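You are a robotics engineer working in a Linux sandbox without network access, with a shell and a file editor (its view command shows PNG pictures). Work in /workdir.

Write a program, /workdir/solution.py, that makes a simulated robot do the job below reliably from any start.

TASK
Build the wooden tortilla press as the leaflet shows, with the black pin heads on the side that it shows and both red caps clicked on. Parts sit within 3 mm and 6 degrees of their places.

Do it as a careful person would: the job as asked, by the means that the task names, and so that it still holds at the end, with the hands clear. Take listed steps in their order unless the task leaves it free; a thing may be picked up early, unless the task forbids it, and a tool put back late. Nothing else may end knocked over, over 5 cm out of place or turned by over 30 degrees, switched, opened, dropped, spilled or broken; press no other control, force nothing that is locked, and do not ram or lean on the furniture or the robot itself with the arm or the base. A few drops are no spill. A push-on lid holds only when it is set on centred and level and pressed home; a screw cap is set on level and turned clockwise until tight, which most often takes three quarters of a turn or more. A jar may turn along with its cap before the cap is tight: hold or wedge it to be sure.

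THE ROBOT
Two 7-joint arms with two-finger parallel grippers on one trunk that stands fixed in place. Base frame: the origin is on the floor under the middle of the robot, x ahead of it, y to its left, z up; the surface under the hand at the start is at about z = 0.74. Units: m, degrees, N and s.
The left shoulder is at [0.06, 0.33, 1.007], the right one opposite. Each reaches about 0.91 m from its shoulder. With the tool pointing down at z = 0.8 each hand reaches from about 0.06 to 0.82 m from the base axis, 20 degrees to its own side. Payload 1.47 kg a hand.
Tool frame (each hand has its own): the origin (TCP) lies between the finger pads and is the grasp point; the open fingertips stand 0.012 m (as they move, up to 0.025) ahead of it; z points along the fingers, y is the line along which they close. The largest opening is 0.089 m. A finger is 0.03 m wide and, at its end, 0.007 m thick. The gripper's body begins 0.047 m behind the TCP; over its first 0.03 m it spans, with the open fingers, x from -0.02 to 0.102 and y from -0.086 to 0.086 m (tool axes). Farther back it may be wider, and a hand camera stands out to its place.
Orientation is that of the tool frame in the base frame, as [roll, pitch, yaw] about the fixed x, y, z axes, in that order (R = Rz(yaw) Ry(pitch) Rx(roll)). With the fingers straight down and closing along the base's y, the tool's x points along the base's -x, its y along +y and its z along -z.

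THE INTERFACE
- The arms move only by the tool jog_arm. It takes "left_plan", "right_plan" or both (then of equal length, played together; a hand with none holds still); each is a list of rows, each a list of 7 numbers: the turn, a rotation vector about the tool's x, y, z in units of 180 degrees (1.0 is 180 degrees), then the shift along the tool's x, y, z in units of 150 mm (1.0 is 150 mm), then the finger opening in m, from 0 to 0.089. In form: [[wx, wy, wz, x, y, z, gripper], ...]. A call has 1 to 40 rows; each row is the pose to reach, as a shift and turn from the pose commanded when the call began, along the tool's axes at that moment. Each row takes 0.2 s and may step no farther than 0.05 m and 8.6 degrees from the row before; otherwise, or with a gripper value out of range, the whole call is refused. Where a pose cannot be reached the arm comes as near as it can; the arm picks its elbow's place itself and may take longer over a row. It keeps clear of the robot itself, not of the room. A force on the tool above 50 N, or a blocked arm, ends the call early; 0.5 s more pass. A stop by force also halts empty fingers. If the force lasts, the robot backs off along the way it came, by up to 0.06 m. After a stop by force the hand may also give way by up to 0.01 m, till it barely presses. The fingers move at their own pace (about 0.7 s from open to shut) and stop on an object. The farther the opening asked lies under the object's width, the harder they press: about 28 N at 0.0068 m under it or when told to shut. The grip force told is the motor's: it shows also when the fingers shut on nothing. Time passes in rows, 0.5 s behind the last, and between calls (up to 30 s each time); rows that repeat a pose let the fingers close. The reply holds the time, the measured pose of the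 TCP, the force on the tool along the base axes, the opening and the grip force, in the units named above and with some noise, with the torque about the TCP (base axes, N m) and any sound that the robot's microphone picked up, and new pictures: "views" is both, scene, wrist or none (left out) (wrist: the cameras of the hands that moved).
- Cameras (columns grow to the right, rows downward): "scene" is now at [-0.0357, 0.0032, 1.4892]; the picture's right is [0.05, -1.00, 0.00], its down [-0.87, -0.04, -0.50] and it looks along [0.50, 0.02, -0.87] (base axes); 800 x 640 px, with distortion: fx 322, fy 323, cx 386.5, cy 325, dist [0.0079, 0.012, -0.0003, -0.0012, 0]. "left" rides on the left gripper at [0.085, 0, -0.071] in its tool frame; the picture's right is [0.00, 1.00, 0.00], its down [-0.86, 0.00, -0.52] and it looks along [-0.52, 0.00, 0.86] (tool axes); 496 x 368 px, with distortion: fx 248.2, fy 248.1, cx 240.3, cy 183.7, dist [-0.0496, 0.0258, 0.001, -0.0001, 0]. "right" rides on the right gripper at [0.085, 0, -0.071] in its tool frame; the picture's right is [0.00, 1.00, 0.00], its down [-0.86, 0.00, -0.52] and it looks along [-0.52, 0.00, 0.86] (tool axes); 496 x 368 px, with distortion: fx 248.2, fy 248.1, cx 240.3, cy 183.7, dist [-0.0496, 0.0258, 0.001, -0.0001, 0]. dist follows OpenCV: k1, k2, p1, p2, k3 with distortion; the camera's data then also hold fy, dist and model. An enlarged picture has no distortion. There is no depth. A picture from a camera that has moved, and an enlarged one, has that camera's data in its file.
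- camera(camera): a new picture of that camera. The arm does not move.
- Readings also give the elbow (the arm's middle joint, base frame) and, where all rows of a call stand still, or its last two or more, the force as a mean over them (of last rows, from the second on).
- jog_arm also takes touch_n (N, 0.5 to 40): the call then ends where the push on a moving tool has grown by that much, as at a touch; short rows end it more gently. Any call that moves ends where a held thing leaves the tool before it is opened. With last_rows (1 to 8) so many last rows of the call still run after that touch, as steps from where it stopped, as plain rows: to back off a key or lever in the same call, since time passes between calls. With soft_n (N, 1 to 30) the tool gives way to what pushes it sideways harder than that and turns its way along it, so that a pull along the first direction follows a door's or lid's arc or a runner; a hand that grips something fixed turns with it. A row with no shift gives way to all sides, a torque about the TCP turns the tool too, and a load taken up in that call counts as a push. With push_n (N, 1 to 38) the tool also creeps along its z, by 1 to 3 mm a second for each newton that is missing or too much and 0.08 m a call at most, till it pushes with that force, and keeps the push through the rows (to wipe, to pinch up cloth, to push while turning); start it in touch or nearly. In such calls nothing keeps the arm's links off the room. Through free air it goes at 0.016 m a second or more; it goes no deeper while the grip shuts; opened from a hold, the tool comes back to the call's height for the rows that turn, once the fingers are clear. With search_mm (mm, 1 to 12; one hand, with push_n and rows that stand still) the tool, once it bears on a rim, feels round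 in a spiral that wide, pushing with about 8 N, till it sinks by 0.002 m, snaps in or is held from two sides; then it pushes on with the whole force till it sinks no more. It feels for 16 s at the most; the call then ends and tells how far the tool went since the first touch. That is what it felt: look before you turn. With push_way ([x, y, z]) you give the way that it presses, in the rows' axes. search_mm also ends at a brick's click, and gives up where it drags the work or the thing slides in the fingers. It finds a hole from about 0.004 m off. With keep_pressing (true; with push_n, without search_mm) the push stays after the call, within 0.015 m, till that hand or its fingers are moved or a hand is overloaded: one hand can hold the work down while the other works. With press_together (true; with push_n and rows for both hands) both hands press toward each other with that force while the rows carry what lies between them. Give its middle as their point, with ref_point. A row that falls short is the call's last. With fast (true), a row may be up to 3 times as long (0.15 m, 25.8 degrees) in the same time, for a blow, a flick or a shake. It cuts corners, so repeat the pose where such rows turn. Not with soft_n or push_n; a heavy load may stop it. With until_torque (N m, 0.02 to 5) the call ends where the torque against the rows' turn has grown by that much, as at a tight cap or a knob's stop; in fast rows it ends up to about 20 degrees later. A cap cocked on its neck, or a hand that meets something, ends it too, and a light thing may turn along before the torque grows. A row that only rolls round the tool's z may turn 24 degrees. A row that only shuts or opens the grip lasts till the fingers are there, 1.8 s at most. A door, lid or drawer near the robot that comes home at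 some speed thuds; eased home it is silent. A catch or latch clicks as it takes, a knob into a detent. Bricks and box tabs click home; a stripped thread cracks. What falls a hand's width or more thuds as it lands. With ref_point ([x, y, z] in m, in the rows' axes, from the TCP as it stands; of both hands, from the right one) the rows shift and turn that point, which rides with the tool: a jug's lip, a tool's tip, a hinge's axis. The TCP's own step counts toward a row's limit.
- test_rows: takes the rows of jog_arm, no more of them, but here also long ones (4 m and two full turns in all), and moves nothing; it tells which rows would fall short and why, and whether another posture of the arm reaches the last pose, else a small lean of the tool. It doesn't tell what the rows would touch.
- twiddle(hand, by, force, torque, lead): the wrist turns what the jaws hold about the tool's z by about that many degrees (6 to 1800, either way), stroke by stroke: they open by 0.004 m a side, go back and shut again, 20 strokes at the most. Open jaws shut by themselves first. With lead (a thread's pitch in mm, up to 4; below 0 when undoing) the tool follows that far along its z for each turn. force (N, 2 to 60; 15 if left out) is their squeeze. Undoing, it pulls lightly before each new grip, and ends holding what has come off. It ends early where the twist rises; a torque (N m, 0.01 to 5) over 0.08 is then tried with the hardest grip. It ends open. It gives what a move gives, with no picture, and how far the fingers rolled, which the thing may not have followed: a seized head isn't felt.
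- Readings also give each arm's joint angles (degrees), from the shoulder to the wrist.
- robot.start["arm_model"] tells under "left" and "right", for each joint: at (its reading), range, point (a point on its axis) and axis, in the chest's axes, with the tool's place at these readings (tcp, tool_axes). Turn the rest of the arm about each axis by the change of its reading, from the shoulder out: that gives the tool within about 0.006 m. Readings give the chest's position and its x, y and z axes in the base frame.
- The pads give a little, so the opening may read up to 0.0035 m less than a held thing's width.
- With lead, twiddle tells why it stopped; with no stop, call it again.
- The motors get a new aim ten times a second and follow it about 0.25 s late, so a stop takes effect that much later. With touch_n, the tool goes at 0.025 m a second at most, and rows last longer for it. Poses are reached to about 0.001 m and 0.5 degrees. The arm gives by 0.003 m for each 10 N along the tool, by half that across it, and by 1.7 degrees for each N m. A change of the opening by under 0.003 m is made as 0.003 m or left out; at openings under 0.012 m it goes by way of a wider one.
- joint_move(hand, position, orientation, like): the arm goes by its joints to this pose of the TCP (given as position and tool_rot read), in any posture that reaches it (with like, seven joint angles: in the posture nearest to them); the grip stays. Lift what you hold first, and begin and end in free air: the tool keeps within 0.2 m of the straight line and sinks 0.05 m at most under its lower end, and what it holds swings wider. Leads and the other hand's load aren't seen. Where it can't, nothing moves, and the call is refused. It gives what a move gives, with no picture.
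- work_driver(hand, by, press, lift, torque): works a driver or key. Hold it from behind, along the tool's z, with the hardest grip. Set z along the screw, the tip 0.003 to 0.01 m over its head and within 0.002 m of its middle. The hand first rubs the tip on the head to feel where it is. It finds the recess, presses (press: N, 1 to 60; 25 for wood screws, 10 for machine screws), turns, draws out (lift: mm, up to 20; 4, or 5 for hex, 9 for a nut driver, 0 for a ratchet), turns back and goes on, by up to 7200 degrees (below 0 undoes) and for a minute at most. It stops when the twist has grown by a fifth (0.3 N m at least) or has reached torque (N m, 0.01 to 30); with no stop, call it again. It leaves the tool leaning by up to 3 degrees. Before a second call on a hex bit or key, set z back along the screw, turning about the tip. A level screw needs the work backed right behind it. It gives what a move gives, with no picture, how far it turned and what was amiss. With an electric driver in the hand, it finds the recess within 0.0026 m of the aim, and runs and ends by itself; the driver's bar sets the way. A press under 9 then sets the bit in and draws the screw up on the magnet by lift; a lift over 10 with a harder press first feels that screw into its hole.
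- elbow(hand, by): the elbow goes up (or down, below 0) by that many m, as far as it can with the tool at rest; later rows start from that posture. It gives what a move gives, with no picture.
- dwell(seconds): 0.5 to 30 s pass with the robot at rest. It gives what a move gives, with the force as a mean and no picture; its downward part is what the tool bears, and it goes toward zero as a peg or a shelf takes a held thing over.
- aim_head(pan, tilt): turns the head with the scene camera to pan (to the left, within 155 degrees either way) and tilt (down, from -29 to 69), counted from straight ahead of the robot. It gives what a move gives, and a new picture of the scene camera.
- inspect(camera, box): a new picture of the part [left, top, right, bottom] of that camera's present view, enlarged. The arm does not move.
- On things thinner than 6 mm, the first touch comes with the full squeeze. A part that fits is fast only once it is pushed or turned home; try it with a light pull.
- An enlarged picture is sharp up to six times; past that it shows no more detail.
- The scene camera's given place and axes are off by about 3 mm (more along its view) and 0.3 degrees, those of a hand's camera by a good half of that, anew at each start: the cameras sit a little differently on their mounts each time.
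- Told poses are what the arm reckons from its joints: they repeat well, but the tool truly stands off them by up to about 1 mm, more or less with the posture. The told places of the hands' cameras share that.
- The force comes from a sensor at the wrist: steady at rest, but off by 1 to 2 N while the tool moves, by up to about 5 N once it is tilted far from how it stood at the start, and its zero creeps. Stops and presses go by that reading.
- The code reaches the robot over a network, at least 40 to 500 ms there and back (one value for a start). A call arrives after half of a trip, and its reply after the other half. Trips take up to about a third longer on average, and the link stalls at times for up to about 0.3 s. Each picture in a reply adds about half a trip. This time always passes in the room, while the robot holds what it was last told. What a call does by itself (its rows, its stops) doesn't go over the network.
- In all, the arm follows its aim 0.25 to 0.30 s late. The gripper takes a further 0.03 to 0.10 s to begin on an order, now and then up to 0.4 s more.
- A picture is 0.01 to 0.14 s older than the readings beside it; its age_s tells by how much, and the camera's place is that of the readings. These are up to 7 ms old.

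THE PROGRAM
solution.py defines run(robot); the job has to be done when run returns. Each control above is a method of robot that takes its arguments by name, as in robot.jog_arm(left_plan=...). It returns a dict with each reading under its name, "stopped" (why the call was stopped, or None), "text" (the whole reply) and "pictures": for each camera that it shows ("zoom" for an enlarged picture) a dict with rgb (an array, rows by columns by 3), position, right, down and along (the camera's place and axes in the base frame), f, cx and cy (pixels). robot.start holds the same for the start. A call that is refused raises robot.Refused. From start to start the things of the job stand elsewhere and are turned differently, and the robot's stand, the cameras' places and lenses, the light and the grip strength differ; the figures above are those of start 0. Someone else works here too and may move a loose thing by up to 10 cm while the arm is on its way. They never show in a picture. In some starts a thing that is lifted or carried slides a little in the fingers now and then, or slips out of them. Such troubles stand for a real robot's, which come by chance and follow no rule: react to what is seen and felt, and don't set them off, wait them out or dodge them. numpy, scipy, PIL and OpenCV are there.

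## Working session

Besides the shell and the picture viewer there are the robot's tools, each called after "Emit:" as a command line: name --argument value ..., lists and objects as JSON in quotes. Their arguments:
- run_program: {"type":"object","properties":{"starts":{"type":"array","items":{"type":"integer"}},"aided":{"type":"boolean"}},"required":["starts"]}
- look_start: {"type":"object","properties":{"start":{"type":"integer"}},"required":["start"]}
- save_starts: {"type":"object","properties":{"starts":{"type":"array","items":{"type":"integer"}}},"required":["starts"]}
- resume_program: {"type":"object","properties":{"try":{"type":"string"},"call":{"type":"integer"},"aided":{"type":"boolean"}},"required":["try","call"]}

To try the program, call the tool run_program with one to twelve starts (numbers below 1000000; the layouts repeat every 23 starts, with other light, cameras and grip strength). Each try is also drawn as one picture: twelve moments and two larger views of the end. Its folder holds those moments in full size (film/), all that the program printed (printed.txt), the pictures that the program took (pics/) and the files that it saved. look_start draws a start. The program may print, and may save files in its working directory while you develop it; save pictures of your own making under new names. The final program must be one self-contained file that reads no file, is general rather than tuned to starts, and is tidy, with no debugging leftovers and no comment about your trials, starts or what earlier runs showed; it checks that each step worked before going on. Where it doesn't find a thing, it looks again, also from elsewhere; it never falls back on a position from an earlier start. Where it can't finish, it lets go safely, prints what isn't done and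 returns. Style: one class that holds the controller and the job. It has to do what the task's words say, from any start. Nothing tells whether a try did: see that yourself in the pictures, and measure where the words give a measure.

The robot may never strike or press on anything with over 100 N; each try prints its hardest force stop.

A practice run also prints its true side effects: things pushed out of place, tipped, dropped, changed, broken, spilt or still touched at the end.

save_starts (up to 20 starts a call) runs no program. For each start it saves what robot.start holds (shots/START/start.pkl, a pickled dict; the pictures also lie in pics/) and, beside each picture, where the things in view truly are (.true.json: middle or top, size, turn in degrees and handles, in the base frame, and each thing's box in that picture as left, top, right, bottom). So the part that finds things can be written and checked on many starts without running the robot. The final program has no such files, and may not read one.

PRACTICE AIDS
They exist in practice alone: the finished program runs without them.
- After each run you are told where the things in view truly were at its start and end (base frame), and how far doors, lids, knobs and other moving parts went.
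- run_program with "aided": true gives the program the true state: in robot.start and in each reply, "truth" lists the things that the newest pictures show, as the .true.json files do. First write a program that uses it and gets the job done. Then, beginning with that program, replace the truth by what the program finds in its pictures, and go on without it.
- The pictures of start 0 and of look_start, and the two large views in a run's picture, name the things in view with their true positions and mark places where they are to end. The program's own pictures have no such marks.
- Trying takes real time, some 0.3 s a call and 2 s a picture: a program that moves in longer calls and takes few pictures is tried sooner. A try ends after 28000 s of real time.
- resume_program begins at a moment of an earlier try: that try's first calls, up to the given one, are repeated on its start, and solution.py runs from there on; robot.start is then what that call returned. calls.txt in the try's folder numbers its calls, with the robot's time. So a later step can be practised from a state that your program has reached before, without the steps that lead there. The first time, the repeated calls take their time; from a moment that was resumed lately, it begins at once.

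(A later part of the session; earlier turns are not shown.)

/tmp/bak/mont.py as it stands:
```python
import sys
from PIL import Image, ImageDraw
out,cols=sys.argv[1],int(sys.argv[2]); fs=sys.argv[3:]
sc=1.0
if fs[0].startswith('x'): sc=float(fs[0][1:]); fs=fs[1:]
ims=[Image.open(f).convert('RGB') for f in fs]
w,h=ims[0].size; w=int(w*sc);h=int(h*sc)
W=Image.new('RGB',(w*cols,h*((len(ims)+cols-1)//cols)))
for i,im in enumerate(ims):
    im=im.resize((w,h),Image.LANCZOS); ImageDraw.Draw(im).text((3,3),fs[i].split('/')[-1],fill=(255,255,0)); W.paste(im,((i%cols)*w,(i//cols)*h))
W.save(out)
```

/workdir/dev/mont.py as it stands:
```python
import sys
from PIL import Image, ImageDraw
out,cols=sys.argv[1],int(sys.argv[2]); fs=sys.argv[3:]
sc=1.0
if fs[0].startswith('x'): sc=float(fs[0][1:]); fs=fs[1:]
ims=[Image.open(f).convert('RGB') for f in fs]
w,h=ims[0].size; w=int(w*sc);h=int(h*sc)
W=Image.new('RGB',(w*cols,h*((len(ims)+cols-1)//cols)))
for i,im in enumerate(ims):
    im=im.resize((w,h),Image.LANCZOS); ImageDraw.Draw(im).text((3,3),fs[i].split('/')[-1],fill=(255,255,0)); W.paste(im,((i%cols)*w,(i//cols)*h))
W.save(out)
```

```bash
cd /workdir; cat dev/motion.py
```

```text
# The arm's links are what lies within GIRTH of these boxes (x, y, z ranges). Each is given in one
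# of four frames: the upper arm's, the elbow's, the forearm's end's and the wrist's.
GIRTH = 46 * MM
LINK_FRAMES = [0, 0, 1, 1, 1, 2, 3, 3]
LINKS = np.array([((0, 0), (-10, 10), (0, 245)), ((12, 32), (-10, 28), (240, 275)),
                  ((0, 0), (-45, 45), (0, 0)), ((22, 62), (-25, 25), (20, 75)),
                  ((74, 78), (-3, 3), (55, 250)), ((0, 0), (-45, 8), (-110, 0)),
                  ((0, 76), (-5, 5), (-2, 2)), ((76, 76), (0, 0), (0, 60))]) * MM
# Changes of the joint angles that raise the hand.
RAISES = np.radians([(0, -up, 0, fold, 0, up - fold, 0) for up, fold in (
    (4, 0), (8, 0), (16, 0), (26, 0), (38, 0), (30, 25), (50, 0), (50, 35), (70, 50))])
DOWN = turn(Y, 180)
# How often the work is taken up again after a setback.
ROUNDS = 14


class PressBuilder:
    """The controller and the job."""

    def __init__(self, robot):
        self.robot = robot
        self.troubles = (RuntimeError, ValueError, IndexError, robot.Refused)
        self.state = robot.start
        self.random = np.random.default_rng(0)
        self.things = []
        self.steps = leaflet_steps()
        self.seats = [seat for step in self.steps for seat in step]
        self.table = self.board = self.heights = None
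        self.tried, self.surprises = [], []
        self.exits = {h: [] for h in HANDS}
        self.opening = {h: min(0.089, self.state[h + "_width"]) for h in HANDS}
        self.load = dict.fromkeys(HANDS)
        self.arms = {h: self.read_arm(robot.start["arm_model"][h]) for h in HANDS}
        self.lenses = {name: dict(p) for name, p in robot.start["pictures"].items()}
        self.mounts = {h: inverse(self.tool(h)) @ self.camera_pose(self.lenses[h]) for h in HANDS}
        self.camera_errors = {name: np.eye(4) for name in self.lenses}
        self.table_tints, self.calibrated = {}, set()

    # ------------------------------------------------------------ readings

    def tool(self, hand):
        pose = shift(*self.state[hand + "_position"])
        pose[:3, :3] = Rotation.from_euler("xyz", self.state[hand + "_tool_rot"], True).as_matrix()
        return pose

    def joints(self, hand):
        return np.radians(self.state[hand + "_joint angles"])

    def force(self, hand):
        return np.array(self.state[hand + "_wrist_force"])

    def width(self, hand):
        return self.state[hand + "_width"]

    @staticmethod
    def need(condition, trouble):
        if not condition:
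            raise RuntimeError(trouble)

    def take_in(self, reply):
        self.state = reply
        if "snap" in reply["text"]:
            for seat in self.seats:
                seat.clicked = seat.kind == "cap" and bool(seat.guides[0].part)
        for hand, part in self.load.items():
            if part and self.width(hand) < part.width - 4 * MM:
                self.load[hand], self.things = None, self.others(part)
                raise RuntimeError(f"the {part.kind} slipped out of the fingers")
            if part:
                part.pose = self.tool(hand) @ part.in_hand
        self.need("leant on" not in reply["text"], "an arm touched something")
        return reply["stopped"]

    # ------------------------------------------------------------ arm model

    def read_arm(self, model):
        chest = frame(self.state["chest position"], *np.array(self.state["chest axes"])[1:])
        axes = unit(np.array(model["axis"]) @ chest[:3, :3].T)
        tool = shift(*model["tcp"])
        tool[:3, :3] = Rotation.from_matrix(np.array(model["tool_axes"]).T).as_matrix()
        limits = np.radians(model["range"]) + [0.1, -0.1]
        limits[[3, 5], 0], limits[3, 1] = np.radians([36, 25]), np.radians(168)
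        return Record(at=np.radians(model["at"]), limits=limits, axes=axes,
                      points=carry(chest, np.array(model["point"])), tool=chest @ tool,
                      spins=np.cross(np.eye(3), axes[:, None]))

    def chain(self, hand, joints):
        """For rows of joint angles: the tool's pose and each joint's point and axis."""
        arm = self.arms[hand]
        change = (joints - arm.at)[..., None, None]
        turns = (np.eye(3) + np.sin(change) * arm.spins
                 + (1 - np.cos(change)) * arm.spins @ arm.spins)
        link = np.tile(np.eye(4), (len(joints), 1, 1))
        points, axes = np.empty((2, len(joints), 7, 3))
        for j in range(7):
            points[:, j] = link[:, :3, :3] @ arm.points[j] + link[:, :3, 3]
            axes[:, j] = link[:, :3, :3] @ arm.axes[j]
            link[:, :3, :3] = link[:, :3, :3] @ turns[:, j]
            link[:, :3, 3] = points[:, j] - link[:, :3, :3] @ arm.points[j]
        return link @ arm.tool, points, axes

    def solve(self, hand, poses, swivel=0.0, seeds=None):
        """Joint angles for tool poses with the third joint fixed, and the strain of each posture
        (inf where the pose is out of reach)."""
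        arm = self.arms[hand]
        if seeds is None:
            way = poses[:, :3, 3] - 0.25 * poses[:, :3, 2] - arm.points[0]
            joints = np.tile([0, 0.2, swivel, 1.7, 0, 1.6, 0], (len(poses), 1))
            joints[:, 0] = np.arctan2(way[:, 1], way[:, 0]) * arm.axes[0, 2] - swivel
        else:
            joints = seeds.copy()
        low, high = arm.limits.T
        miss, busy = np.ones(len(poses)), np.arange(len(poses))
        for count in range(40):
            tools, points, axes = self.chain(hand, joints[busy])
            twist = poses[busy, :3, :3] @ np.swapaxes(tools[:, :3, :3], 1, 2)
            if count == 0:
                local = np.swapaxes(tools[:, :3, :3], 1, 2) @ poses[:, :3, :3]
                roll = np.arctan2(local[:, 1, 0] - local[:, 0, 1], local[:, 0, 0] + local[:, 1, 1])
                joints[:, 6] += roll * (axes[:, 6] * tools[:, :3, 2]).sum(1)
                continue
            error = np.hstack([(poses[busy] - tools)[:, :3, 3],
                               0.3 * Rotation.from_matrix(twist).as_rotvec()])
            rates = np.concatenate([np.cross(axes, tools[:, None, :3, 3] - points), 0.3 * axes], 2)
            rates[:, 2] = 0
            gram = np.swapaxes(rates, 1, 2) @ rates + 1e-4 * np.eye(6)
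            step = (rates @ np.linalg.solve(gram, error[..., None]))[..., 0]
            joints[busy] += step / np.maximum(1, np.abs(step).max(1, keepdims=True) / 0.4)
            joints[:, :6] = np.clip(joints[:, :6], low[:6], high[:6])
            miss[busy] = length(error)
            busy = busy[miss[busy] > 2e-4]
            if not len(busy):
                break
        if seeds is None:
            joints[:, 6] = (joints[:, 6] + np.pi) % (2 * np.pi) - np.pi
        degrees = np.degrees(joints)
        near_end = [(65 - degrees[:, 3]) / 15, (degrees[:, 3] - 150) / 12,
                    (45 - degrees[:, 5]) / 15, (degrees[:, 5] - 155) / 15,
                    (np.abs(degrees[:, 6]) - 160) / 8, (np.abs(degrees[:, 4]) - 60) / 45]
        strain = (np.maximum(near_end, 0) ** 2).sum(0) + np.abs(joints[:, 2])
        return joints, np.where((miss < 1e-3) & (np.abs(joints[:, 6]) < high[6]), strain, np.inf)

    def link_boxes(self, hand, joints):
        tools, points, axes = self.chain(hand, joints)

        def link(origin, z, toward):
            return frame(origin, unit(np.cross(z, toward - origin)), z)

        along = axes[:, 4] * np.sign((axes[:, 4] * (points[:, 4] - points[:, 3])).sum(1))[:, None]
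        wrist = link(points[:, 5], tools[:, :3, 2], points[:, 6])
        links = np.stack([link(points[:, 1], unit(points[:, 2] - points[:, 1]), points[:, 3]),
                          link(points[:, 3], along, points[:, 4]),
                          frame(points[:, 5], axes[:, 5], along), wrist], 1)
        poses, halves = box_set(LINKS)
        return links[:, LINK_FRAMES] @ poses, halves

    def body(self, hand):
        """The arm with its gripper as it stands, as a thing."""
        links, link_halves = self.link_boxes(hand, self.joints(hand)[None])
        poses, halves = box_set(hand_boxes(min(self.width(hand) + 3 * MM, 0.089)))
        return Record(kind="arm", pose=np.eye(4), hand=hand, shape=Record(
            poses=np.concatenate([self.tool(hand) @ poses, links[0]]),
            halves=np.concatenate([halves, link_halves + GIRTH])))

    # ------------------------------------------------------------ room to move

    def obstacles(self, hand, without=()):
        """The boxes that a hand has to keep off, grown by a margin that suits each."""
        other = HANDS[hand == "left"]
        things = self.others(self.load[hand], *without) + [self.body(other)]
        poses, halves = solids(things)
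        built = [id(seat.part) for seat in self.seats]
        margins = [{"leaflet": 8, "arm": 6}.get(t.kind, 0.7 if id(t) in built else 1.5)
                   for t in things]
        halves = halves + MM * np.repeat(margins, [len(t.shape.halves) for t in things])[:, None]
        right, left = (-0.75, 0.75) if self.table is None else self.table.sides + [-0.1, 0.1]
        x, y = self.arms[other].points[0, :2]
        room = [((-1, 2), (-2, 2), (0, TABLE)), ((-1, 2), (left, 2), (0, 3)),
                ((-1, 2), (-2, right), (0, 3)), ((-0.2, 0.07), (-0.07, 0.07), (0, 1.6)),
                ((x - 0.08, x + 0.08), (y - 0.1, y + 0.1), (0, 1.09))]
        if not self.things:
            room.append(((0.2, 1), (-1, 1), (0, 1.015)))
        room_poses, room_halves = box_set(np.array(room))
        return np.concatenate([poses, room_poses]), np.concatenate([halves, room_halves])

    def hand_room(self, hand, tools, opening, obstacles):
        """The gap round the gripper at these tool poses, less a margin behind the fingertips."""
        poses, halves = box_set(hand_boxes(opening))
        halves[4:] += 3 * MM
        x, y = self.arms[hand].points[0, :2]
        column = box_set(np.array([((x - 0.08, x + 0.08), (y - 0.09, y + 0.09), (0, 1.09))]))
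        return clearance(tools[:, None] @ poses, halves,
                         *[np.concatenate(pair) for pair in zip(obstacles, column)])

    def arm_room(self, hand, joints, obstacles):
        return clearance(*self.link_boxes(hand, joints), *obstacles, 0.035 + GIRTH) - GIRTH - 5 * MM

    def path_room(self, hand, joints, obstacles):
        tools = self.chain(hand, joints)[0]
        room = np.minimum(self.hand_room(hand, tools, self.width(hand), obstacles),
                          self.arm_room(hand, joints, obstacles))
        part = self.load[hand]
        if part:
            poses = tools[:, None] @ part.in_hand @ part.shape.poses
            room = np.minimum(room, clearance(poses, part.shape.halves, *obstacles))
        return room

    def route(self, hand, goal):
        """Postures that lead to the goal in straight joint moves through free air, or None."""
        start, obstacles = self.joints(hand), self.obstacles(hand)
        wanted = min(0.02, self.path_room(hand, np.array([start, goal]), obstacles).min() - 2 * MM)
        vias = (np.array([start, goal, (start + goal) / 2])[:, None] + RAISES).reshape(-1, 7)
        scatter = self.random.normal(0, np.radians([14, 8, 10, 14, 14, 14, 0]), (9, *vias.shape))
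        scatter[0] = 0
        vias = np.clip(vias + scatter, *self.arms[hand].limits.T)
        roomy = self.path_room(hand, vias.reshape(-1, 7), obstacles).reshape(9, -1) > wanted
        nodes = np.vstack([start, goal, vias[roomy]])
        costs = length((nodes[:, None] - nodes)[..., :6]) + 0.1 + [0, 0, *length(scatter[roomy])]
        free = set()
        for _ in range(150):
            before = dijkstra(costs, indices=0, return_predecessors=True)[1]
            way = [1]
            while way[0] > 0:
                way.insert(0, before[way[0]])
            if way[0] < 0:
                break
            for a, b in set(zip(way, way[1:])) - free:
                sweep = np.abs((nodes[b] - nodes[a]) * [1, 1, 1, 1, 0.6, 0.6, 0.3]).max()
                path = np.linspace(nodes[a], nodes[b], int(sweep / 0.03) + 2)
                if self.path_room(hand, path, obstacles).min() < wanted:
                    costs[a, b] = costs[b, a] = np.inf
                    break
                free.add((a, b))
            else:
                return list(nodes[way[1:]])
        return None

    # ------------------------------------------------------------ moves

    def swing(self, hand, goal):
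        """One straight move of the joints, cut in two where it is long or would swing wide."""
        start = self.joints(hand)
        tools = self.chain(hand, np.linspace(start, goal, 11))[0]
        path, widest = tools[:, :3, 3], np.abs(goal - start).max()
        if (widest < 2.5 and length(path - np.linspace(path[0], path[-1], 11)).max() < 0.12
                and path[:, 2].min() > path[[0, -1], 2].min() - 0.03):
            angles = Rotation.from_matrix(tools[-1, :3, :3]).as_euler("xyz", True)
            try:
                return not self.take_in(self.robot.joint_move(
                    hand=hand, position=path[-1].tolist(), orientation=angles.tolist(),
                    like=np.degrees(goal).tolist()))
            except self.robot.Refused:
                if widest < 0.5:
                    return False
        return self.swing(hand, (start + goal) / 2) and self.swing(hand, goal)

    def travel(self, hand, goal):
        """Takes the arm to a posture through free air."""
        if np.abs(goal - self.joints(hand)).max() < 0.06:
            return self.jog(hand, self.chain(hand, goal[None])[0][0])
        way = self.route(hand, goal)
        return way is not None and all(self.swing(hand, joints) for joints in way)

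    def jog(self, hand, goal, step=0.02, rest=0, **options):
        """A straight move of the tool in rows of this length; tells whether it got there."""
        while True:
            way = between(self.tool(hand), goal)
            count = int(np.ceil(max(length(way[:3]) / step, length(way[3:]) / 0.1, 1)))
            shares = (list(range(1, count + 1)) + [count] * rest)[:40]
            row = np.concatenate([way[3:] / np.pi, way[:3] / 0.15]) / count
            plan = [(row * k).tolist() + [self.opening[hand]] for k in shares]
            stopped = self.take_in(self.robot.jog_arm(**{hand + "_plan": plan}, **options))
            if stopped or count <= 40 or "out of reach" in self.state["text"]:
                return not stopped and length((goal - self.tool(hand))[:3, 3]) < 3 * MM

    def set_fingers(self, hand, opening):
        self.opening[hand] = float(np.clip(opening, 0, 0.089))
        plan = [[0.0] * 6 + [self.opening[hand]]] * 2
        self.take_in(self.robot.jog_arm(**{hand + "_plan": plan}))

    def park(self, hand):
        side = np.sign(self.arms[hand].points[0, 1])
        pose = shift(0.29, 0.45 * side, 1.15) @ turn(Z, 90 * side) @ DOWN
        goal = self.solve(hand, pose[None])[0][0]
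        return (length((pose - self.tool(hand))[:3, 3]) < 0.01 or self.travel(hand, goal)
                or self.tool(hand)[2, 3] > 1.05 and self.swing(hand, goal))

    def postures(self, hand, tools, opening, obstacles, offsets=()):
        """Joint angles and costs (inf where it can't be done) for working at these tool poses.
        The hand must also have room and reach at the offsets from them; the angles are those at
        the last offset."""
        stations = [np.zeros(3), *offsets]
        wrists = tools[:, :3, 3] - 0.247 * tools[:, :3, 2] - self.arms[hand].points[0]
        depth = (wrists * tools[:, :3, 2]).sum(1)
        aside = np.sqrt(np.maximum(length(wrists) ** 2 - depth ** 2, 0)) - 0.076
        costs = np.where(np.hypot(depth, aside) < 0.648, 0.0, np.inf)
        for offset in stations:
            live = np.flatnonzero(costs < np.inf)
            room = self.hand_room(hand, shift(*offset) @ tools[live], opening, obstacles)
            tight = np.where(room > 0.8 * MM, np.maximum(1 - room / 0.008, 0) ** 2, np.inf)
            costs[live] = np.maximum(costs[live], tight)
        joints, strains = np.zeros((len(tools), 7)), np.full(len(tools), np.inf)
        for swivel in (0.0, 0.5, -0.5):
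            live = np.flatnonzero((costs < np.inf) & (strains == np.inf))
            found, worst = None, np.zeros(len(live))
            for offset in stations[:1] + stations[1:][-1:]:
                if not len(live):
                    break
                found, strain = self.solve(hand, shift(*offset) @ tools[live], swivel, found)
                good = (strain < np.inf) & (self.arm_room(hand, found, obstacles) > 0)
                live, found, worst = live[good], found[good], np.maximum(worst, strain)[good]
            if len(live):
                joints[live], strains[live] = found, worst
        return joints, costs + strains

    def viewpoint(self, hand, target, sights, distances):
        """Brings a hand's camera to look at a point along one of the sights (the first is the
        best), with nothing in between."""
        cameras, ranks = [], []
        for (rank, sight), (far, distance) in itertools.product(enumerate(sights),
                                                                enumerate(distances)):
            sight = unit(sight)
            base = frame(target - distance * sight, unit(np.cross(sight, [0.02, 1, 0.01])), sight)
            cameras += [base @ turn(Z, roll) for roll in range(0, 360, 30)]
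            ranks += [0.2 * rank + 0.3 * far] * 12
        cameras = np.array(cameras)
        tools = cameras @ inverse(self.mounts[hand])
        joints, costs = self.postures(hand, tools, self.width(hand), self.obstacles(hand))
        costs += ranks + 0.1 * np.abs(joints[:, 6] - self.joints(hand)[6])
        others = [self.body(HANDS[hand == "left"]), *self.loose("leaflet")]
        tries = 0
        for k in np.argsort(costs):
            if costs[k] == np.inf or tries == 4:
                break
            if ray_entries(cameras[k, :3, 3], target[None], *solids(others)).min() < 1:
                continue
            if self.path_room(hand, joints[k:k + 1], self.obstacles(hand))[0] < 0.015:
                continue
            tries += 1
            if self.travel(hand, joints[k]):
                return True
        return False

    # ------------------------------------------------------------ pictures

    @staticmethod
    def camera_pose(picture):
        along = unit(picture["along"])
        return frame(picture["position"], unit(np.cross(along, picture["right"])), along)
```

```bash
cd /workdir; P=runs/022_start120/pics; Q=runs/023_start120; ls $Q | grep v17; python dev/mont.py /tmp/m1.png 3 $P/212_zoom.png $P/213_zoom.png $P/217_zoom.png $Q/v178_load.jpg $Q/v179_press.jpg $Q/v172_part.jpg; cat $P/213_zoom.json
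```

```text
v170_part.jpg
v172_part.jpg
v178_load.jpg
v179_press.jpg
{"position": [0.7436, 0.0196, 1.04], "right": [-0.127, -0.9919, 0.0015], "down": [-0.9732, 0.1249, 0.1929], "along": [-0.1915, 0.0231, -0.9812], "f": 242.4, "cx": 240.2, "cy": 184.5, "age_s": 0.036}
```

View /tmp/m1.png

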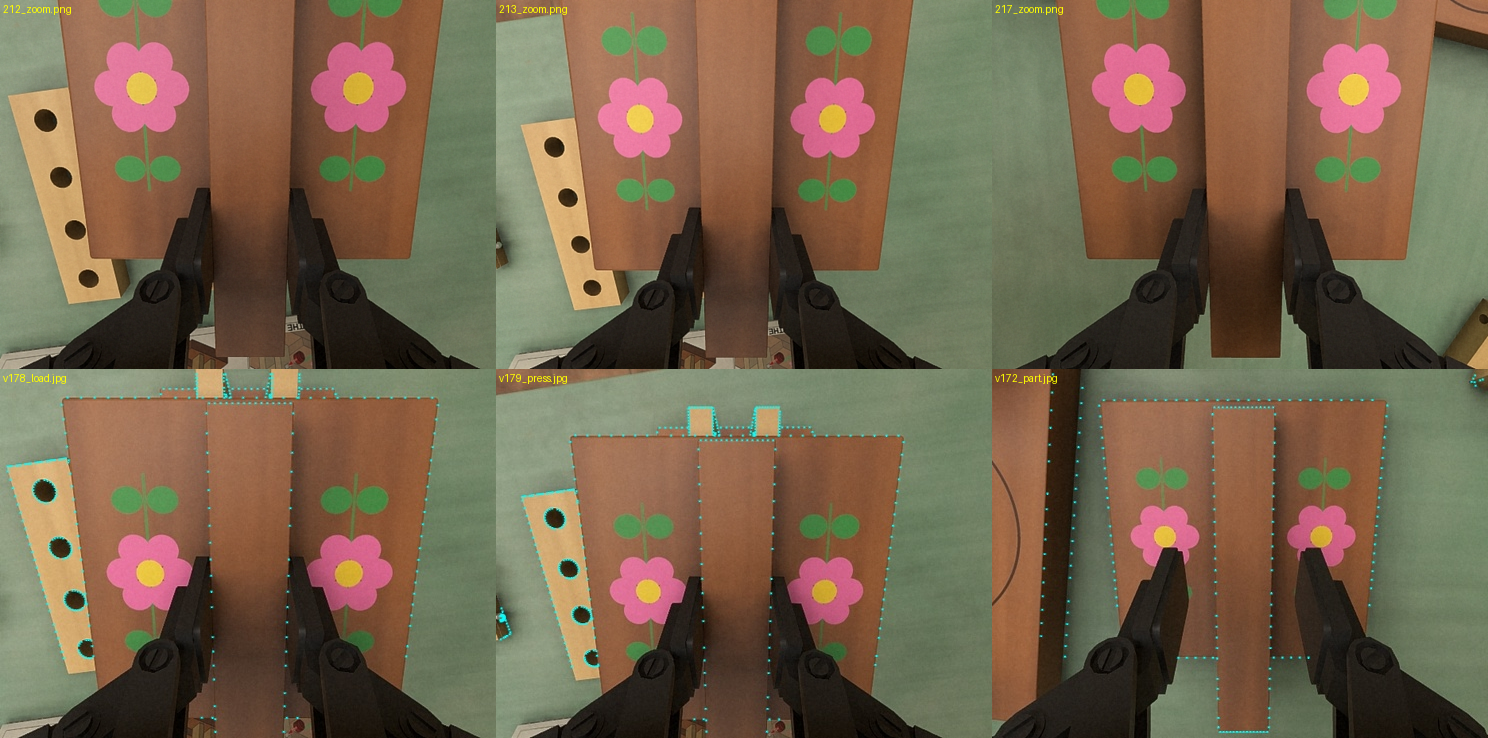

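```bash
cd /workdir; cat dev/sight.py
```

```text
# ---------------------------------------------------------------- pictures

# For each colour: log(R/G) and log(B/G), how much these vary, and the highest log(G), all counted
# from the table's. Brighter light is bluer, by so much for each step in log(G).
TINTS = np.float32([(0, -0.01, 0.04, 0.045, 0.7), (0.33, -0.23, 0.045, 0.065, 1),
                    (0.53, -0.12, 0.06, 0.08, 0), (1, 0.14, 0.19, 0.1, -0.15),
                    (0.14, 0.19, 0.1, 0.1, -0.55), (0.21, 0.03, 0.05, 0.055, 1.2),
                    (-0.54, -0.04, 0.15, 0.1, 0)])
BLUER = 0.15

# What a pixel that looks like a colour (column) says for a thing of a colour (row) being there.
EVIDENCE = np.float32([(1, 0, 0, 0, 0, 0, 0),
                       (-1.3, 1, -0.7, -1, -0.5, 0.1, -1),
                       (-1.3, -0.5, 1, 0, -0.5, -0.2, 0),
                       (-1.3, -1, -0.3, 1, -0.5, -0.5, -1),
                       (-1, -1, -1, -1, 1, 0.3, -1),
                       (-1.3, -0.1, -0.1, 0, 0.5, 1, 0),
                       (-1, -1, -1, -1, 0, -0.5, 1),
                       (-1.3, 0.5, 0.2, 0.3, 0.8, 1, 0.3)])


def tints(levels):
    """log(R/G), log(B/G) and log(G) of each pixel."""
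    logs = np.log(levels + 4)
    return logs[..., [0, 2, 1]] - logs[..., 1:2] * np.float32([1, 1, 0])


def burn(light):
    """The levels that a camera shows for this light, and their slope, which falls toward white."""
    over = np.tanh(np.maximum(light - 213, 0) / 41)
    return np.minimum(light, 213) + 41 * over, 1 - over ** 2


def unburn(levels):
    return np.minimum(levels, 213) + 41 * np.arctanh(np.clip((levels - 213) / 41, 0, 0.96))


def colour_shares(levels, table):
    """How likely each pixel is to be of each colour, given the tints of the table."""
    tint, light = tints(levels), np.log(unburn(levels) + 4)
    shade = light[..., 1:2] - table[2]
    noise = 1.8 * np.exp(-tint[..., 2:]) + 0.006
    odds = []
    for red, blue, *spreads, top in TINTS:
        blue = blue + table[1] + BLUER * np.clip(shade, -1.5, 0.5)
        gains = np.concatenate([red + table[0] - blue, -blue, 0 * blue], -1)
        shown, slope = burn(np.exp(light[..., 2:] + gains) - 4)
        sigma = np.hypot(np.float32(spreads) * slope[..., 1:2], noise)
        miss = (((tint - tints(shown))[..., :2] / sigma) ** 2).sum(-1)
        too_bright = np.exp(np.minimum(10 * (shade[..., 0] - top), 30))
        odds.append((1 + miss / 6) ** -4 / np.sqrt(sigma.prod(-1)) / (1 + too_bright))
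    return np.float32(odds) / (sum(odds) + 0.02)


def pixel_grid(view):
    rows, columns = view.light.shape[:2]
    return np.stack(np.meshgrid(np.arange(columns), np.arange(rows)), -1).astype(np.float32)


def on_plane(view, pixels, height):
    """Where the pixels' rays meet a level plane."""
    ways = rays(view, pixels)
    steps = (height - view.pose[2, 3]) / np.minimum(ways[..., 2], -1e-3)
    return view.pose[:3, 3] + ways * steps[..., None]


def corners(poses, halves):
    return carry(poses, np.array(list(itertools.product((-1, 1), repeat=3))) * halves[:, None])


def paint(view, things, margin):
    """Draws the things' boxes into the view's maps of depth and of explained colours."""
    size = view.depth.shape[::-1]
    for thing in things:
        poses, halves = solids([thing])
        halves = halves + margin
        for k, points in enumerate(corners(poses, halves)):
            pixels, depths = project(view, points)
            if depths.max() < 0.01:
                continue
            low, high = np.clip([pixels.min(0), pixels.max(0) + 2], 0, size).astype(int)
            part = np.s_[low[1]:high[1], low[0]:high[0]]
            eye, ways = view.pose[:3, 3], view.ways[part]
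            hits = ray_entries(eye, eye + ways.reshape(-1, 3), poses[k:k + 1], halves[k:k + 1])
            hits = np.where(hits > 0, hits, np.inf).reshape(ways.shape[:2])
            view.depth[part] = np.minimum(view.depth[part], hits + 4 * margin)
            if thing.kind in ("arm", "leaflet"):
                view.open[:, *part] &= hits == np.inf
            else:
                view.open[thing.shape.colours[k], *part] &= hits == np.inf


def colour_match(views, shape, poses, samples=60):
    """For each pose of a shape: how much of its colours it would explain less what speaks against
    it, and how much of it is in sight; both in mm² over all views."""
    pick = slice(None, None, len(shape.skin) // samples // 2 * 2 + 1)
    points = carry(poses, shape.skin[pick])
    normals = shape.normal[pick] @ np.swapaxes(poses[:, :3, :3], 1, 2)
    area = shape.area[pick] * shape.area.sum() / shape.area[pick].sum()
    score, seen = np.zeros((2, len(poses)))
    for view in views:
        pixels, depth = project(view, points)
        u, v = np.moveaxis(np.rint(np.clip(pixels, -1, 9999)).astype(int), -1, 0)
        rows, columns = view.depth.shape
        inside = (u >= 0) & (u < columns) & (v >= 0) & (v < rows)
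        u, v = u * inside, v * inside
        facing = np.maximum((unit(view.pose[:3, 3] - points) * normals).sum(-1), 0)
        nearness = (view.pose[2, 3] - TABLE) / np.maximum(view.pose[2, 3] - points[..., 2], 0.1)
        weight = area * facing * nearness ** 2 * (inside & (depth < view.depth[v, u]))
        if len(shape.halves) > 1:
            eyes = carry(inverse(poses), view.pose[None, :3, 3])[:, 0]
            entries = ray_entries(eyes, shape.skin[pick], shape.poses[:1], shape.halves[:1])
            weight *= (entries > 1) | (shape.skin_of[pick] == 0)
        score += (weight * view.evidence[shape.colour[pick], v, u]).sum(1)
        seen += weight.sum(1)
    return score, seen


def edge_lines(view, thing, blockers, most=260):
    """The thing's edge points that the view shows: their places, their pixels, the way across the
    edge in the picture (outward at an outline), and the colour inside."""
    shape, eye = thing.shape, view.pose[:3, 3]
    toward = unit(carry(inverse(thing.pose), eye[None]) - shape.edge)
    a, b = (toward * shape.side_a).sum(1), (toward * shape.side_b).sum(1)
    outline = (a > 0) != (b > 0)
    points = carry(thing.pose, shape.edge)
    pixels, depth = project(view, points)
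    size = np.array(view.light.shape[1::-1])
    keep = (outline | shape.crease & (np.minimum(a, b) > 0.03)) & (depth > 0.03)
    keep = np.flatnonzero(keep & ((pixels > 4) & (pixels < size - 5)).all(1))
    own = ray_entries(eye, points[keep], thing.pose @ shape.poses, shape.halves)
    own[shape.edge_of[keep], np.arange(len(keep))] = np.inf
    entries = np.vstack([own, ray_entries(eye, points[keep], *blockers)])
    keep = keep[~((entries > 0) & (entries < 1 - 1.5 * MM / depth[keep])).any(0)]
    spans = length(np.cross(shape.along[keep], toward[keep]))
    keep = keep[np.diff(np.rint(spans.cumsum() * most / max(most, spans.sum())), prepend=0) > 0]

    def in_picture(ways):
        ahead = points[keep] + MM * ways[keep] @ thing.pose[:3, :3].T
        return project(view, ahead)[0] - pixels[keep]

    along = unit(in_picture(shape.along))
    across = along[:, ::-1] * [1, -1]
    across[(across * in_picture(shape.side_a + shape.side_b)).sum(1) < 0] *= -1
    return Record(view=view, thing=thing, points=points[keep], pixels=pixels[keep], across=across,
                  along=along, depth=depth[keep], outline=outline[keep],
                  colour=shape.colours[shape.edge_of[keep]])


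STEPS = np.arange(-32, 33)


def edge_profiles(lines, step):
    """Along each line across an edge: how likely each step is the edge, and its exact place."""
    view = lines.view
    spots = (lines.pixels[:, None, None] + step * STEPS[:, None, None] * lines.across[:, None, None]
             + np.arange(-3, 4, 1.5)[:, None] * lines.along[:, None, None]).astype(np.float32)
    flat = spots.reshape(len(spots), -1, 2)
    light = cv2.remap(cv2.GaussianBlur(view.light, (0, 0), 0.4 + 0.4 * step), flat, None,
                      cv2.INTER_LINEAR, borderMode=cv2.BORDER_REPLICATE)
    slope = length(np.gradient(light.reshape(*spots.shape[:3], 3).mean(2), axis=1))
    before, after = np.roll(slope, 1, 1), np.roll(slope, -1, 1)
    bend = np.maximum(4 * slope - 2 * before - 2 * after, 1e-9)
    places = STEPS + np.clip((after - before) / bend, -0.5, 0.5)
    floor = np.maximum(3 * np.median(slope, 1, keepdims=True), 0.025)
    strength = (slope >= np.maximum(before, after)) * slope ** 2 / (slope ** 2 + floor ** 2)
    u, v = np.clip(np.rint(spots[:, :, 2]), 0, np.array(view.light.shape[1::-1]) - 1).astype(int).T
    share = np.clip(view.says[lines.colour, v, u].T + 1, 0, 1)
    inside, outside = np.roll(share, 3, 1), np.roll(share, -3, 1)
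    agree = np.where(lines.outline[:, None], inside, np.maximum(inside, outside))
    strength[:, [0, -1]] = 0
    return strength * (0.4 + 0.6 * np.sqrt(agree)), places * step


def freedom(members, pose, mm, degrees, risen=0.0):
    """Things or views that may have moved together, by about so much in the axes of the pose. They
    are taken to stand too high by what they have risen."""
    sigma = np.concatenate([np.broadcast_to(mm, 3) * MM, np.radians(np.broadcast_to(degrees, 3))])
    return Record(members=members, pose=pose.copy(), sigma=sigma, done=np.eye(6)[2] * risen / sigma)


def edge_cues(view, thing, others, freedoms, reach):
    """Where a view shows edges near the thing's, and how each freedom shifts these across."""
    blockers = [t for t in others if t is not thing and (t.kind, thing.kind) != ("rest", "pin")]
    lines = edge_lines(view, thing, solids(blockers + view.arms))
    if len(lines.points) < 3:
        return None
    rate = lines.across @ view.pose[:3, :2].T * view.f
    rate -= ((lines.pixels - view.centre) * lines.across).sum(1)[:, None] * view.pose[:3, 2]
    rate /= lines.depth[:, None]
    rates = np.hstack([
        (any(m is thing for m in f.members) - any(m is view for m in f.members)) * f.sigma
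        * np.hstack([rate @ f.pose[:3, :3],
                     np.cross(lines.points - f.pose[:3, 3], rate) @ f.pose[:3, :3]])
        for f in freedoms])
    step = max(1.0, reach * np.percentile(length(rates), 80) / 12)
    strength, places = edge_profiles(lines, step)
    return dict(rates=rates, strength=strength, places=places, steps=np.full(len(rate), step),
                blur=np.hypot(0.7 * step, 0.3 * MM * view.f / lines.depth),
                owner=np.full(len(rate), id(thing)))


def rough_move(cues, done, reach, random):
    """The best of many random moves, tried for one freedom after the other."""
    move = np.zeros(len(done))
    for scale, first in itertools.product((reach, reach / 3), range(0, len(done), 6)):
        own = np.s_[first:first + 6]
        rows = np.flatnonzero(cues.rates[:, own].any(1))
        rows = rows[::len(rows) // 500 + 1]
        if not len(rows):
            continue
        rates = cues.rates[rows] / cues.steps[rows, None]
        width = max(1.0, 0.22 * scale * np.median(length(rates[:, own])))
        bells = np.exp(-0.5 * ((STEPS[:, None] - STEPS) / width) ** 2)
        wide = (cues.strength[rows, None] * bells).max(2)
        trials = np.tile(move, (1200, 1))
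        trials[1:, own] += scale * 1.2 * random.standard_normal((1199, 6))
        cells = np.clip(np.rint(trials @ rates.T), -32, 32).astype(int) + 32
        found = wide[np.arange(len(rows)), cells].sum(1) / max(len(rows), 60)
        move = trials[np.argmax(found - 0.006 * ((trials + done) ** 2).sum(1))]
    return move


def fine_move(cues, done, move):
    """Improves a move by weighted least squares; also tells how well each point then fits."""
    every = np.arange(len(cues.rates))
    for slack in (2.5, 2.0, 1.5, 1.2, 1.0, 1.0):
        miss = (cues.places - (cues.rates @ move)[:, None]) / cues.blur[:, None]
        fitting = cues.strength * np.exp(-0.5 * (miss / slack / 1.5) ** 2)
        best = fitting.argmax(1)
        weighted = cues.rates.T * fitting[every, best] / cues.blur ** 2 / 6
        move = np.linalg.solve(weighted @ cues.rates + np.eye(len(move)),
                               weighted @ cues.places[every, best] - done)
    return move, fitting.max(1)


def fit_edges(views, freedoms, others, random):
    """Moves things and views within their freedoms till the things' edges lie on the pictures'.
    Each moved thing gets its support, the share of its edge points found, and their number."""
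    things = list({id(m): m for f in freedoms for m in f.members if hasattr(m, "shape")}.values())
    for thing in things:
        thing.support = thing.shown = 0
    for reach in (1.0, 0.25, 0.0):
        sets = [found for view, thing in itertools.product(views, things)
                if (found := edge_cues(view, thing, things + others, freedoms, reach))]
        if not sets:
            return
        cues = Record(**{name: np.concatenate([s[name] for s in sets]) for name in sets[0]})
        done = np.concatenate([f.done for f in freedoms])
        move = rough_move(cues, done, reach, random) if reach else 0 * done
        move, fitting = fine_move(cues, done, move)
        for f, step in zip(freedoms, move.reshape(-1, 6)):
            change = f.pose @ nudge(step * f.sigma) @ inverse(f.pose)
            f.done, f.pose = f.done + step, change @ f.pose
            for member in f.members:
                member.pose = change @ member.pose
    for thing in things:
        found = fitting[cues.owner == id(thing)]
        thing.shown, thing.support = len(found), found.sum() / max(len(found), 1)


def lie(kind, *turns):
    """A way to lie: the turns, with the middle of the shape's first piece over the origin."""
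    pose = np.linalg.multi_dot([np.eye(4), np.eye(4), *turns])
    return pose @ shift(*-SHAPES[kind].poses[0, :3, 3])


LIES = {kind: [lie(kind)] for kind in SHAPES}
for post_kind in ("short post", "tall post"):
    LIES[post_kind] += [lie(post_kind, turn(X, 90)), lie(post_kind, turn(Y, 90)),
                        lie(post_kind, turn(Y, 180))]
LIES["lever"].append(lie("lever", turn(X, 90)))
LIES["pin"] = [lie("pin", turn(Y, 90)), lie("pin", turn(Y, 95))]
LIES["cap"] += [lie("cap", turn(Y, 90)), lie("cap", turn(Y, 180))]
# Where pins fit into the grooves of their rest.
GROOVES = [half @ frame(np.array([x, -34.7, 16.5]) * MM, X, Y)
           for half in HALF_TURNS for x in (-30, 30)]
# The lies in which a part is set down; the more often one is listed, the more often it is tried.
STEADY_LIES = {"short post": [0, 0, 0, 0, 1, 2, 3], "tall post": [0, 0, 0, 0, 1, 2, 3], "pin": [1],
               "cap": [0, 0, 0, 1, 1, 2]}
# Slopes along a thing's two level axes, for things that lean on others.
SLOPES = np.array(sorted(itertools.product((0, -0.12, 0.12, -0.25, 0.25, -0.45, 0.45), repeat=2),
                         key=length))
LOOSE_THINGS = [["lid"], ["block"], ["lever"], ["rest"], ["pin"] * 2,
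                ["short post", "tall post"] * 2, ["cap"] * 2]
# How far (mm, degrees; in its own axes) a part may sit from its place in the press.
PLAY = {"short post": ((0.4, 0.4, 0.15), (0.6, 0.6, 1)),
        "tall post": ((0.4, 0.4, 0.15), (0.6, 0.6, 1)),
        "lid": ((1, 0.8, 0.15), (0.1, 0.1, 0.6)), "lever": ((1, 0.8, 0.3), (0.2, 0.2, 0.6)),
        "pin": ((0.4, 0.4, 2), (0.5, 0.5, 0.01)), "cap": ((0.5, 0.5, 1), (1, 1, 0.01))}
```

```bash
cd /workdir/dev; cat rp.py r1.py ed.py lg mkres; ls ../runs | tr '\n' ' '; for d in ../runs/*; do [ -f $d/snaps.pkl ] && echo -n "$(basename $d) "; done; df -h /workdir | tail -1
```

```text
import sys,time,pickle,glob,os
exec(''.join(open(f'/workdir/dev/{f}.py').read() for f in ('geo','grips','sight','motion','vision','plan','job','util')))
exec(open('/workdir/dev/lab.py').read().split("for f in ('geo','grips','sight','motion','vision','plan','util')))")[1])
PressBuilder.note=lambda self,*a:None
def rundir(r): return sorted(glob.glob(f'/workdir/runs/{r}' if '_' in str(r) else f'/workdir/runs/*_start{r}'))[-1]
def tape(r):
    start,log=pickle.load(open(rundir(r)+'/tape.pkl','rb'))
    return start,log
def dec(r): return dict(r,pictures={n:dict(p,rgb=cv2.imdecode(p['rgb'],1)) for n,p in r['pictures'].items()})
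def restore(r,n):
    """builder as it stood at the last snapshot at or before call n"""
    start,log=tape(r); snaps=pickle.load(open(rundir(r)+'/snaps.pkl','rb'))
    k=max(i for i,s in enumerate(snaps) if s[0]<=n); m,tag,blob=snaps[k]
    b=PressBuilder(Record(start=start,Refused=KeyError)); d=pickle.loads(blob)
    b.__dict__.update(d)
    for t in b.things+[p for p in b.load.values() if p]+[s.part for s in b.seats if s.part]+([b.board] if b.board else []): t.shape=SHAPES[t.kind]
    b.log=log; b.n=m; b.tag=tag
    return b
def view_at(b,n):
    name,k,r=b.log[n-1]; assert name=='inspect',name
    st=[x[2] for x in b.log[:n] if isinstance(x[2],dict) and 'left_position' in x[2]][-1]
    b.state=st
    return b.make_view(k['camera'],dec(r)['pictures']['zoom'])
def scored(v,t,others=()):
    im=cv2.resize(v.rgb,None,fx=1.5,fy=1.5); l=edge_lines(v,t,solids(list(others)+v.arms)); s,p=edge_profiles(l,1.0)
    blur=np.hypot(.7,.3*MM*v.f/l.depth); f=(s*np.exp(-.5*(p/blur[:,None]/1.5)**2)).max(1)
    for q,x in zip(l.pixels*1.5+.25,f): cv2.circle(im,tuple(np.int32(q*16)),40,(int(255*(1-x)),int(255*x),0),-1,cv2.LINE_AA,4)
    return im
exec(open('/workdir/dev/rp.py').read())
def at_plan(r,n):
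    start,log=tape(r); snaps=pickle.load(open(rundir(r)+'/snaps.pkl','rb'))
    m=max(s[0] for s in snaps if s[0]<=n and s[1]=='plan'); k=[i for i,s in enumerate(snaps) if s[0]==m and s[1]=='plan'][0]
    b=PressBuilder(Record(start=start,Refused=KeyError)); b.__dict__.update(pickle.loads(snaps[k][2]))
    for t in b.things+[p for p in b.load.values() if p]+[s.part for s in b.seats if s.part]+([b.board] if b.board else []): t.shape=SHAPES[t.kind]
    return b,next(s for s in b.steps if not all(x.part for x in s))
if __name__=='__main__':
  for r,n in (('015_start71',361),('015_start76',116)):
    b,step=at_plan(r,n)
    due=[t for t in b.others(*[s.part for s in b.seats]) if t.kind==step[0].kind]
    for m in sorted(b.moves_for(due,step),key=b.cost)[:5]:
        ob=b.obstacles(m.hand); q=m.take.joints
        t=time.time(); w=b.route(m.hand,q)
        print(r,m.hand,round(m.cost,1),bool(m.seat),np.degrees(q).round(),np.degrees(b.joints(m.hand)).round(),b.path_room(m.hand,np.array([b.joints(m.hand),q]),ob),w is not None,round(time.time()-t,2))
        print('    ',b.path_room(m.hand,np.linspace(b.joints(m.hand),q,15),ob))
def sub(p,*pairs):
    p='/workdir/dev/'+p; s=open(p).read()
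    for a,b in zip(pairs[::2],pairs[1::2]):
        assert s.count(a)==1,(p,a,s.count(a)); s=s.replace(a,b)
    open(p,'w').write(s)
def between(p,a,b,new):
    p='/workdir/dev/'+p; s=open(p).read(); i=s.index(a); j=s.index(b,i) if b else len(s)
    open(p,'w').write(s[:i]+new+s[j:])
#!/bin/bash
# lg run from to
awk -v a=$2 -v b=$3 '$1>=a && $1<=b && $2!="things"' /workdir/runs/$1/log.txt | sed 's/stopped in row \([0-9]*\).*/stop\1/; s/-0\.0\b/0/g; s/\b0\.0\b/0/g; s/  */ /g' | cut -c1-${4:-150}
#!/bin/bash
# mkres RUN snapshot_call  : build a solution that resumes with the builder state of that run
cd /workdir/dev; ./mk; python3 - "$1" "$2" "$3" <<'P'
import sys,pickle,base64,zlib
r,n=sys.argv[1],int(sys.argv[2])
start,_=pickle.load(open(f'/workdir/runs/{r}/tape.pkl','rb')); snaps=pickle.load(open(f'/workdir/runs/{r}/snaps.pkl','rb'))
blob=[s for s in snaps if s[0]<=n][-1][2]
for p in start['pictures'].values(): p['rgb']=p['rgb']*0
open('/workdir/solution.py','a').write(f'''
_RES={base64.b64encode(zlib.compress(pickle.dumps((start,blob))))!r}
def run(robot):
    import base64, zlib
    start, blob = _pk.loads(zlib.decompress(base64.b64decode(_RES)))
    tap = _Tap(robot); tap.start = start; tap.b = b = PressBuilder(tap)
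    b.__dict__.update(_pk.loads(blob)); b.state = robot.start
    for t in b.things + [s.part for s in b.seats if s.part] + [b.board]: t.shape = SHAPES[t.kind]
    {sys.argv[3]}
    try: b.run()
    finally:
        _pk.dump((start, tap.log), open('tape.pkl', 'wb')); _pk.dump(_SNAPS, open('snaps.pkl', 'wb'))
''')
P
001_start0 004_start0 005_start0 006_start0 006_start1 006_start5 007_start10 007_start11 007_start12 007_start19 007_start2 007_start20 007_start21 007_start4 007_start5 007_start6 008_start0 009_start0 010_start0 011_start0 012_start0 013_start1 013_start10 013_start11 013_start12 013_start4 013_start6 014_start47 014_start48 014_start49 014_start51 014_start52 014_start53 014_start54 014_start55 014_start57 014_start59 014_start65 014_start67 015_start70 015_start71 015_start72 015_start76 015_start77 015_start80 016_start82 016_start83 016_start88 016_start89 016_start91 016_start94 017_start83 018_start102 018_start105 018_start107 018_start112 018_start117 018_start98 019_start104 019_start108 019_start109 019_start110 019_start113 019_start96 020_start96 021_start104 022_start118 022_start119 022_start120 022_start121 022_start122 022_start123 023_start120 011_start0 013_start1 013_start10 013_start11 013_start12 013_start4 013_start6 014_start51 014_start52 014_start55 014_start67 015_start70 015_start71 015_start72 015_start76 015_start77 015_start80 016_start82 016_start83 016_start88 016_start89 016_start91 016_start94 018_start102 018_start105 018_start107 018_start112 018_start117 018_start98 019_start104 019_start108 019_start109 019_start110 019_start113 019_start96 020_start96 021_start104 023_start120 /dev/vda        252G  5.5G   76G   7% /
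```

```bash
cd /workdir/runs; for d in 01[4-9]_* 02*; do [ -f $d/log.txt ] && grep -B2 "setback" $d/log.txt | grep -v "^--" | awk -v d=$d '{a[NR]=$0} /setback/ {print d": "substr(a[NR-2],1,40)" // "substr(a[NR-1],1,40)" // "$0}'; done | grep -v slipped | cut -c1-170 | awk -F: '{c[$1]++; if (c[$1]<=2) print}'
```

```text
014_start51: 99 part tall post [0.88] 114 [-0.0 -0.2  // 104 load tall post [0.48 0.42 0.37] [0.5 // 105 setback something is in the way of the tall post
014_start52: 111 fed short post 16 21.2 [-0.8  0.6  0 // 114 fed short post 17 20.1 [-0.6  0.7  0 // 115 setback the short post does not go in
014_start52: 175 load tall post [-0.08 -0.13 -0.1] [0 // 176 press 0.8 [0.2 0.4 -0.3 | 0.0 -0.0 - // 177 setback something is in the way of the tall post
014_start67: 111 part short post [0.92] 144 [0.5 -0.1 // 113 part short post [0.03] 133 [-1.4 0.1 // 113 setback the short post is not where it was
015_start71: 175 part cap [0.84 0.54] 146 [1.6 0.4 -0 // 177 part cap [0.85 0.56] 145 [0.1 -0.1 0 // 180 setback the arm found no way with the cap
015_start71: 349 part cap [0.93 0.58] 134 [-0.1 -0.1  // 356 load cap [0.6 0.49 0.43] [-0.5 0.4 - // 361 setback no grip takes a cap to its place
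015_start76: 114 press 0.86 [0.0 -0.1 -0.1 | -0.0 -0. // 114 seated tall post 0.8 100 [-0.0 0.0 - // 116 setback no grip takes a lid to its place
015_start76: 128 survey 5 21s [[1.2 1.7 -0.7 | 0.0 0. // 128 things [lea:0.692,0.013,0.744:z1.0:0 // 128 setback no grip takes a lid to its place
016_start82: 359 survey 12 71s [[0.3 -4.1 -4.0 | -0.1 // 359 things [lea:0.477,-0.002,0.740:z1.0: // 361 setback no cap is to be seen
016_start82: 396 survey 12 69s [[0.3 -4.1 -4.0 | -0.1 // 396 things [lea:0.478,-0.002,0.740:z1.0: // 398 setback no cap is to be seen
016_start83: 143 fed tall post 16 20.5 [0.  0.5 0.3]  // 146 fed tall post 17 20.3 [0.1 0.4 0.4]  // 147 setback the tall post does not go in
016_start89: 1267 part cap [0.79 0.57] 147 [-0.1 -0.3 // 1273 load cap [0.52 0.45 0.39] [0.6 0.2  // 1279 setback too many moves have come to nothing
016_start89: 1291 survey 5 19s [[-2.2 -0.8 1.4 | 0.0  // 1291 things [lea:0.832,-0.131,0.744:z1.0 // 1291 setback too many moves have come to nothing
016_start94: 1247 part cap [0.79 0.55] 145 [-0.0 -0.0 // 1252 load cap [0.52 0.45 0.39] [0.2 -0.3 // 1258 setback too many moves have come to nothing
016_start94: 1270 survey 5 18s [[-3.8 -3.2 -8.9 | -0. // 1270 things [lea:0.463,-0.088,0.741:z1.0 // 1270 setback too many moves have come to nothing
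018_start102: 134 part lid [0.88] 191 [-0.4 -0.3 -0.7  // 136 part lid [0.04] 172 [0.1 -0.4 1.1 |  // 136 setback the lid is not where it was
018_start98: 166 move cap left 3.0 True [-0.017 -0.35 // 169 part cap [0.24 0.25] 134 [-0.2 -1.9  // 169 setback the cap is not where it was
019_start104: 316 part lever [0.52] 135 [-1.2 -0.5 -0. // 318 part lever [0.57] 114 [0.1 0.5 1.2 | // 321 setback the fingers did not get hold of the lever
019_start104: 341 part lever [0.59] 116 [3.0 0.8 -1.0  // 343 part lever [0.66] 100 [2.6 0.3 -0.9  // 346 setback the fingers did not get hold of the lever
019_start113: 288 press 0.82 [0.1 -0.1 -0.1 | -0.0 0.0 // 288 seated lever 0.86 147 [2.4 0.3 -0.3  // 289 setback no grip takes a pin to its place
019_start96: 115 survey 5 22s [[-2.0 -2.9 -4.8 | 0.0  // 115 things [lea:0.399,-0.171,0.741:z1.0: // 115 setback no grip takes a tall post to its place
019_start96: 127 survey 5 23s [[-2.0 -2.9 -4.8 | 0.0  // 127 things [lea:0.398,-0.171,0.741:z1.0: // 127 setback no grip takes a tall post to its place
```

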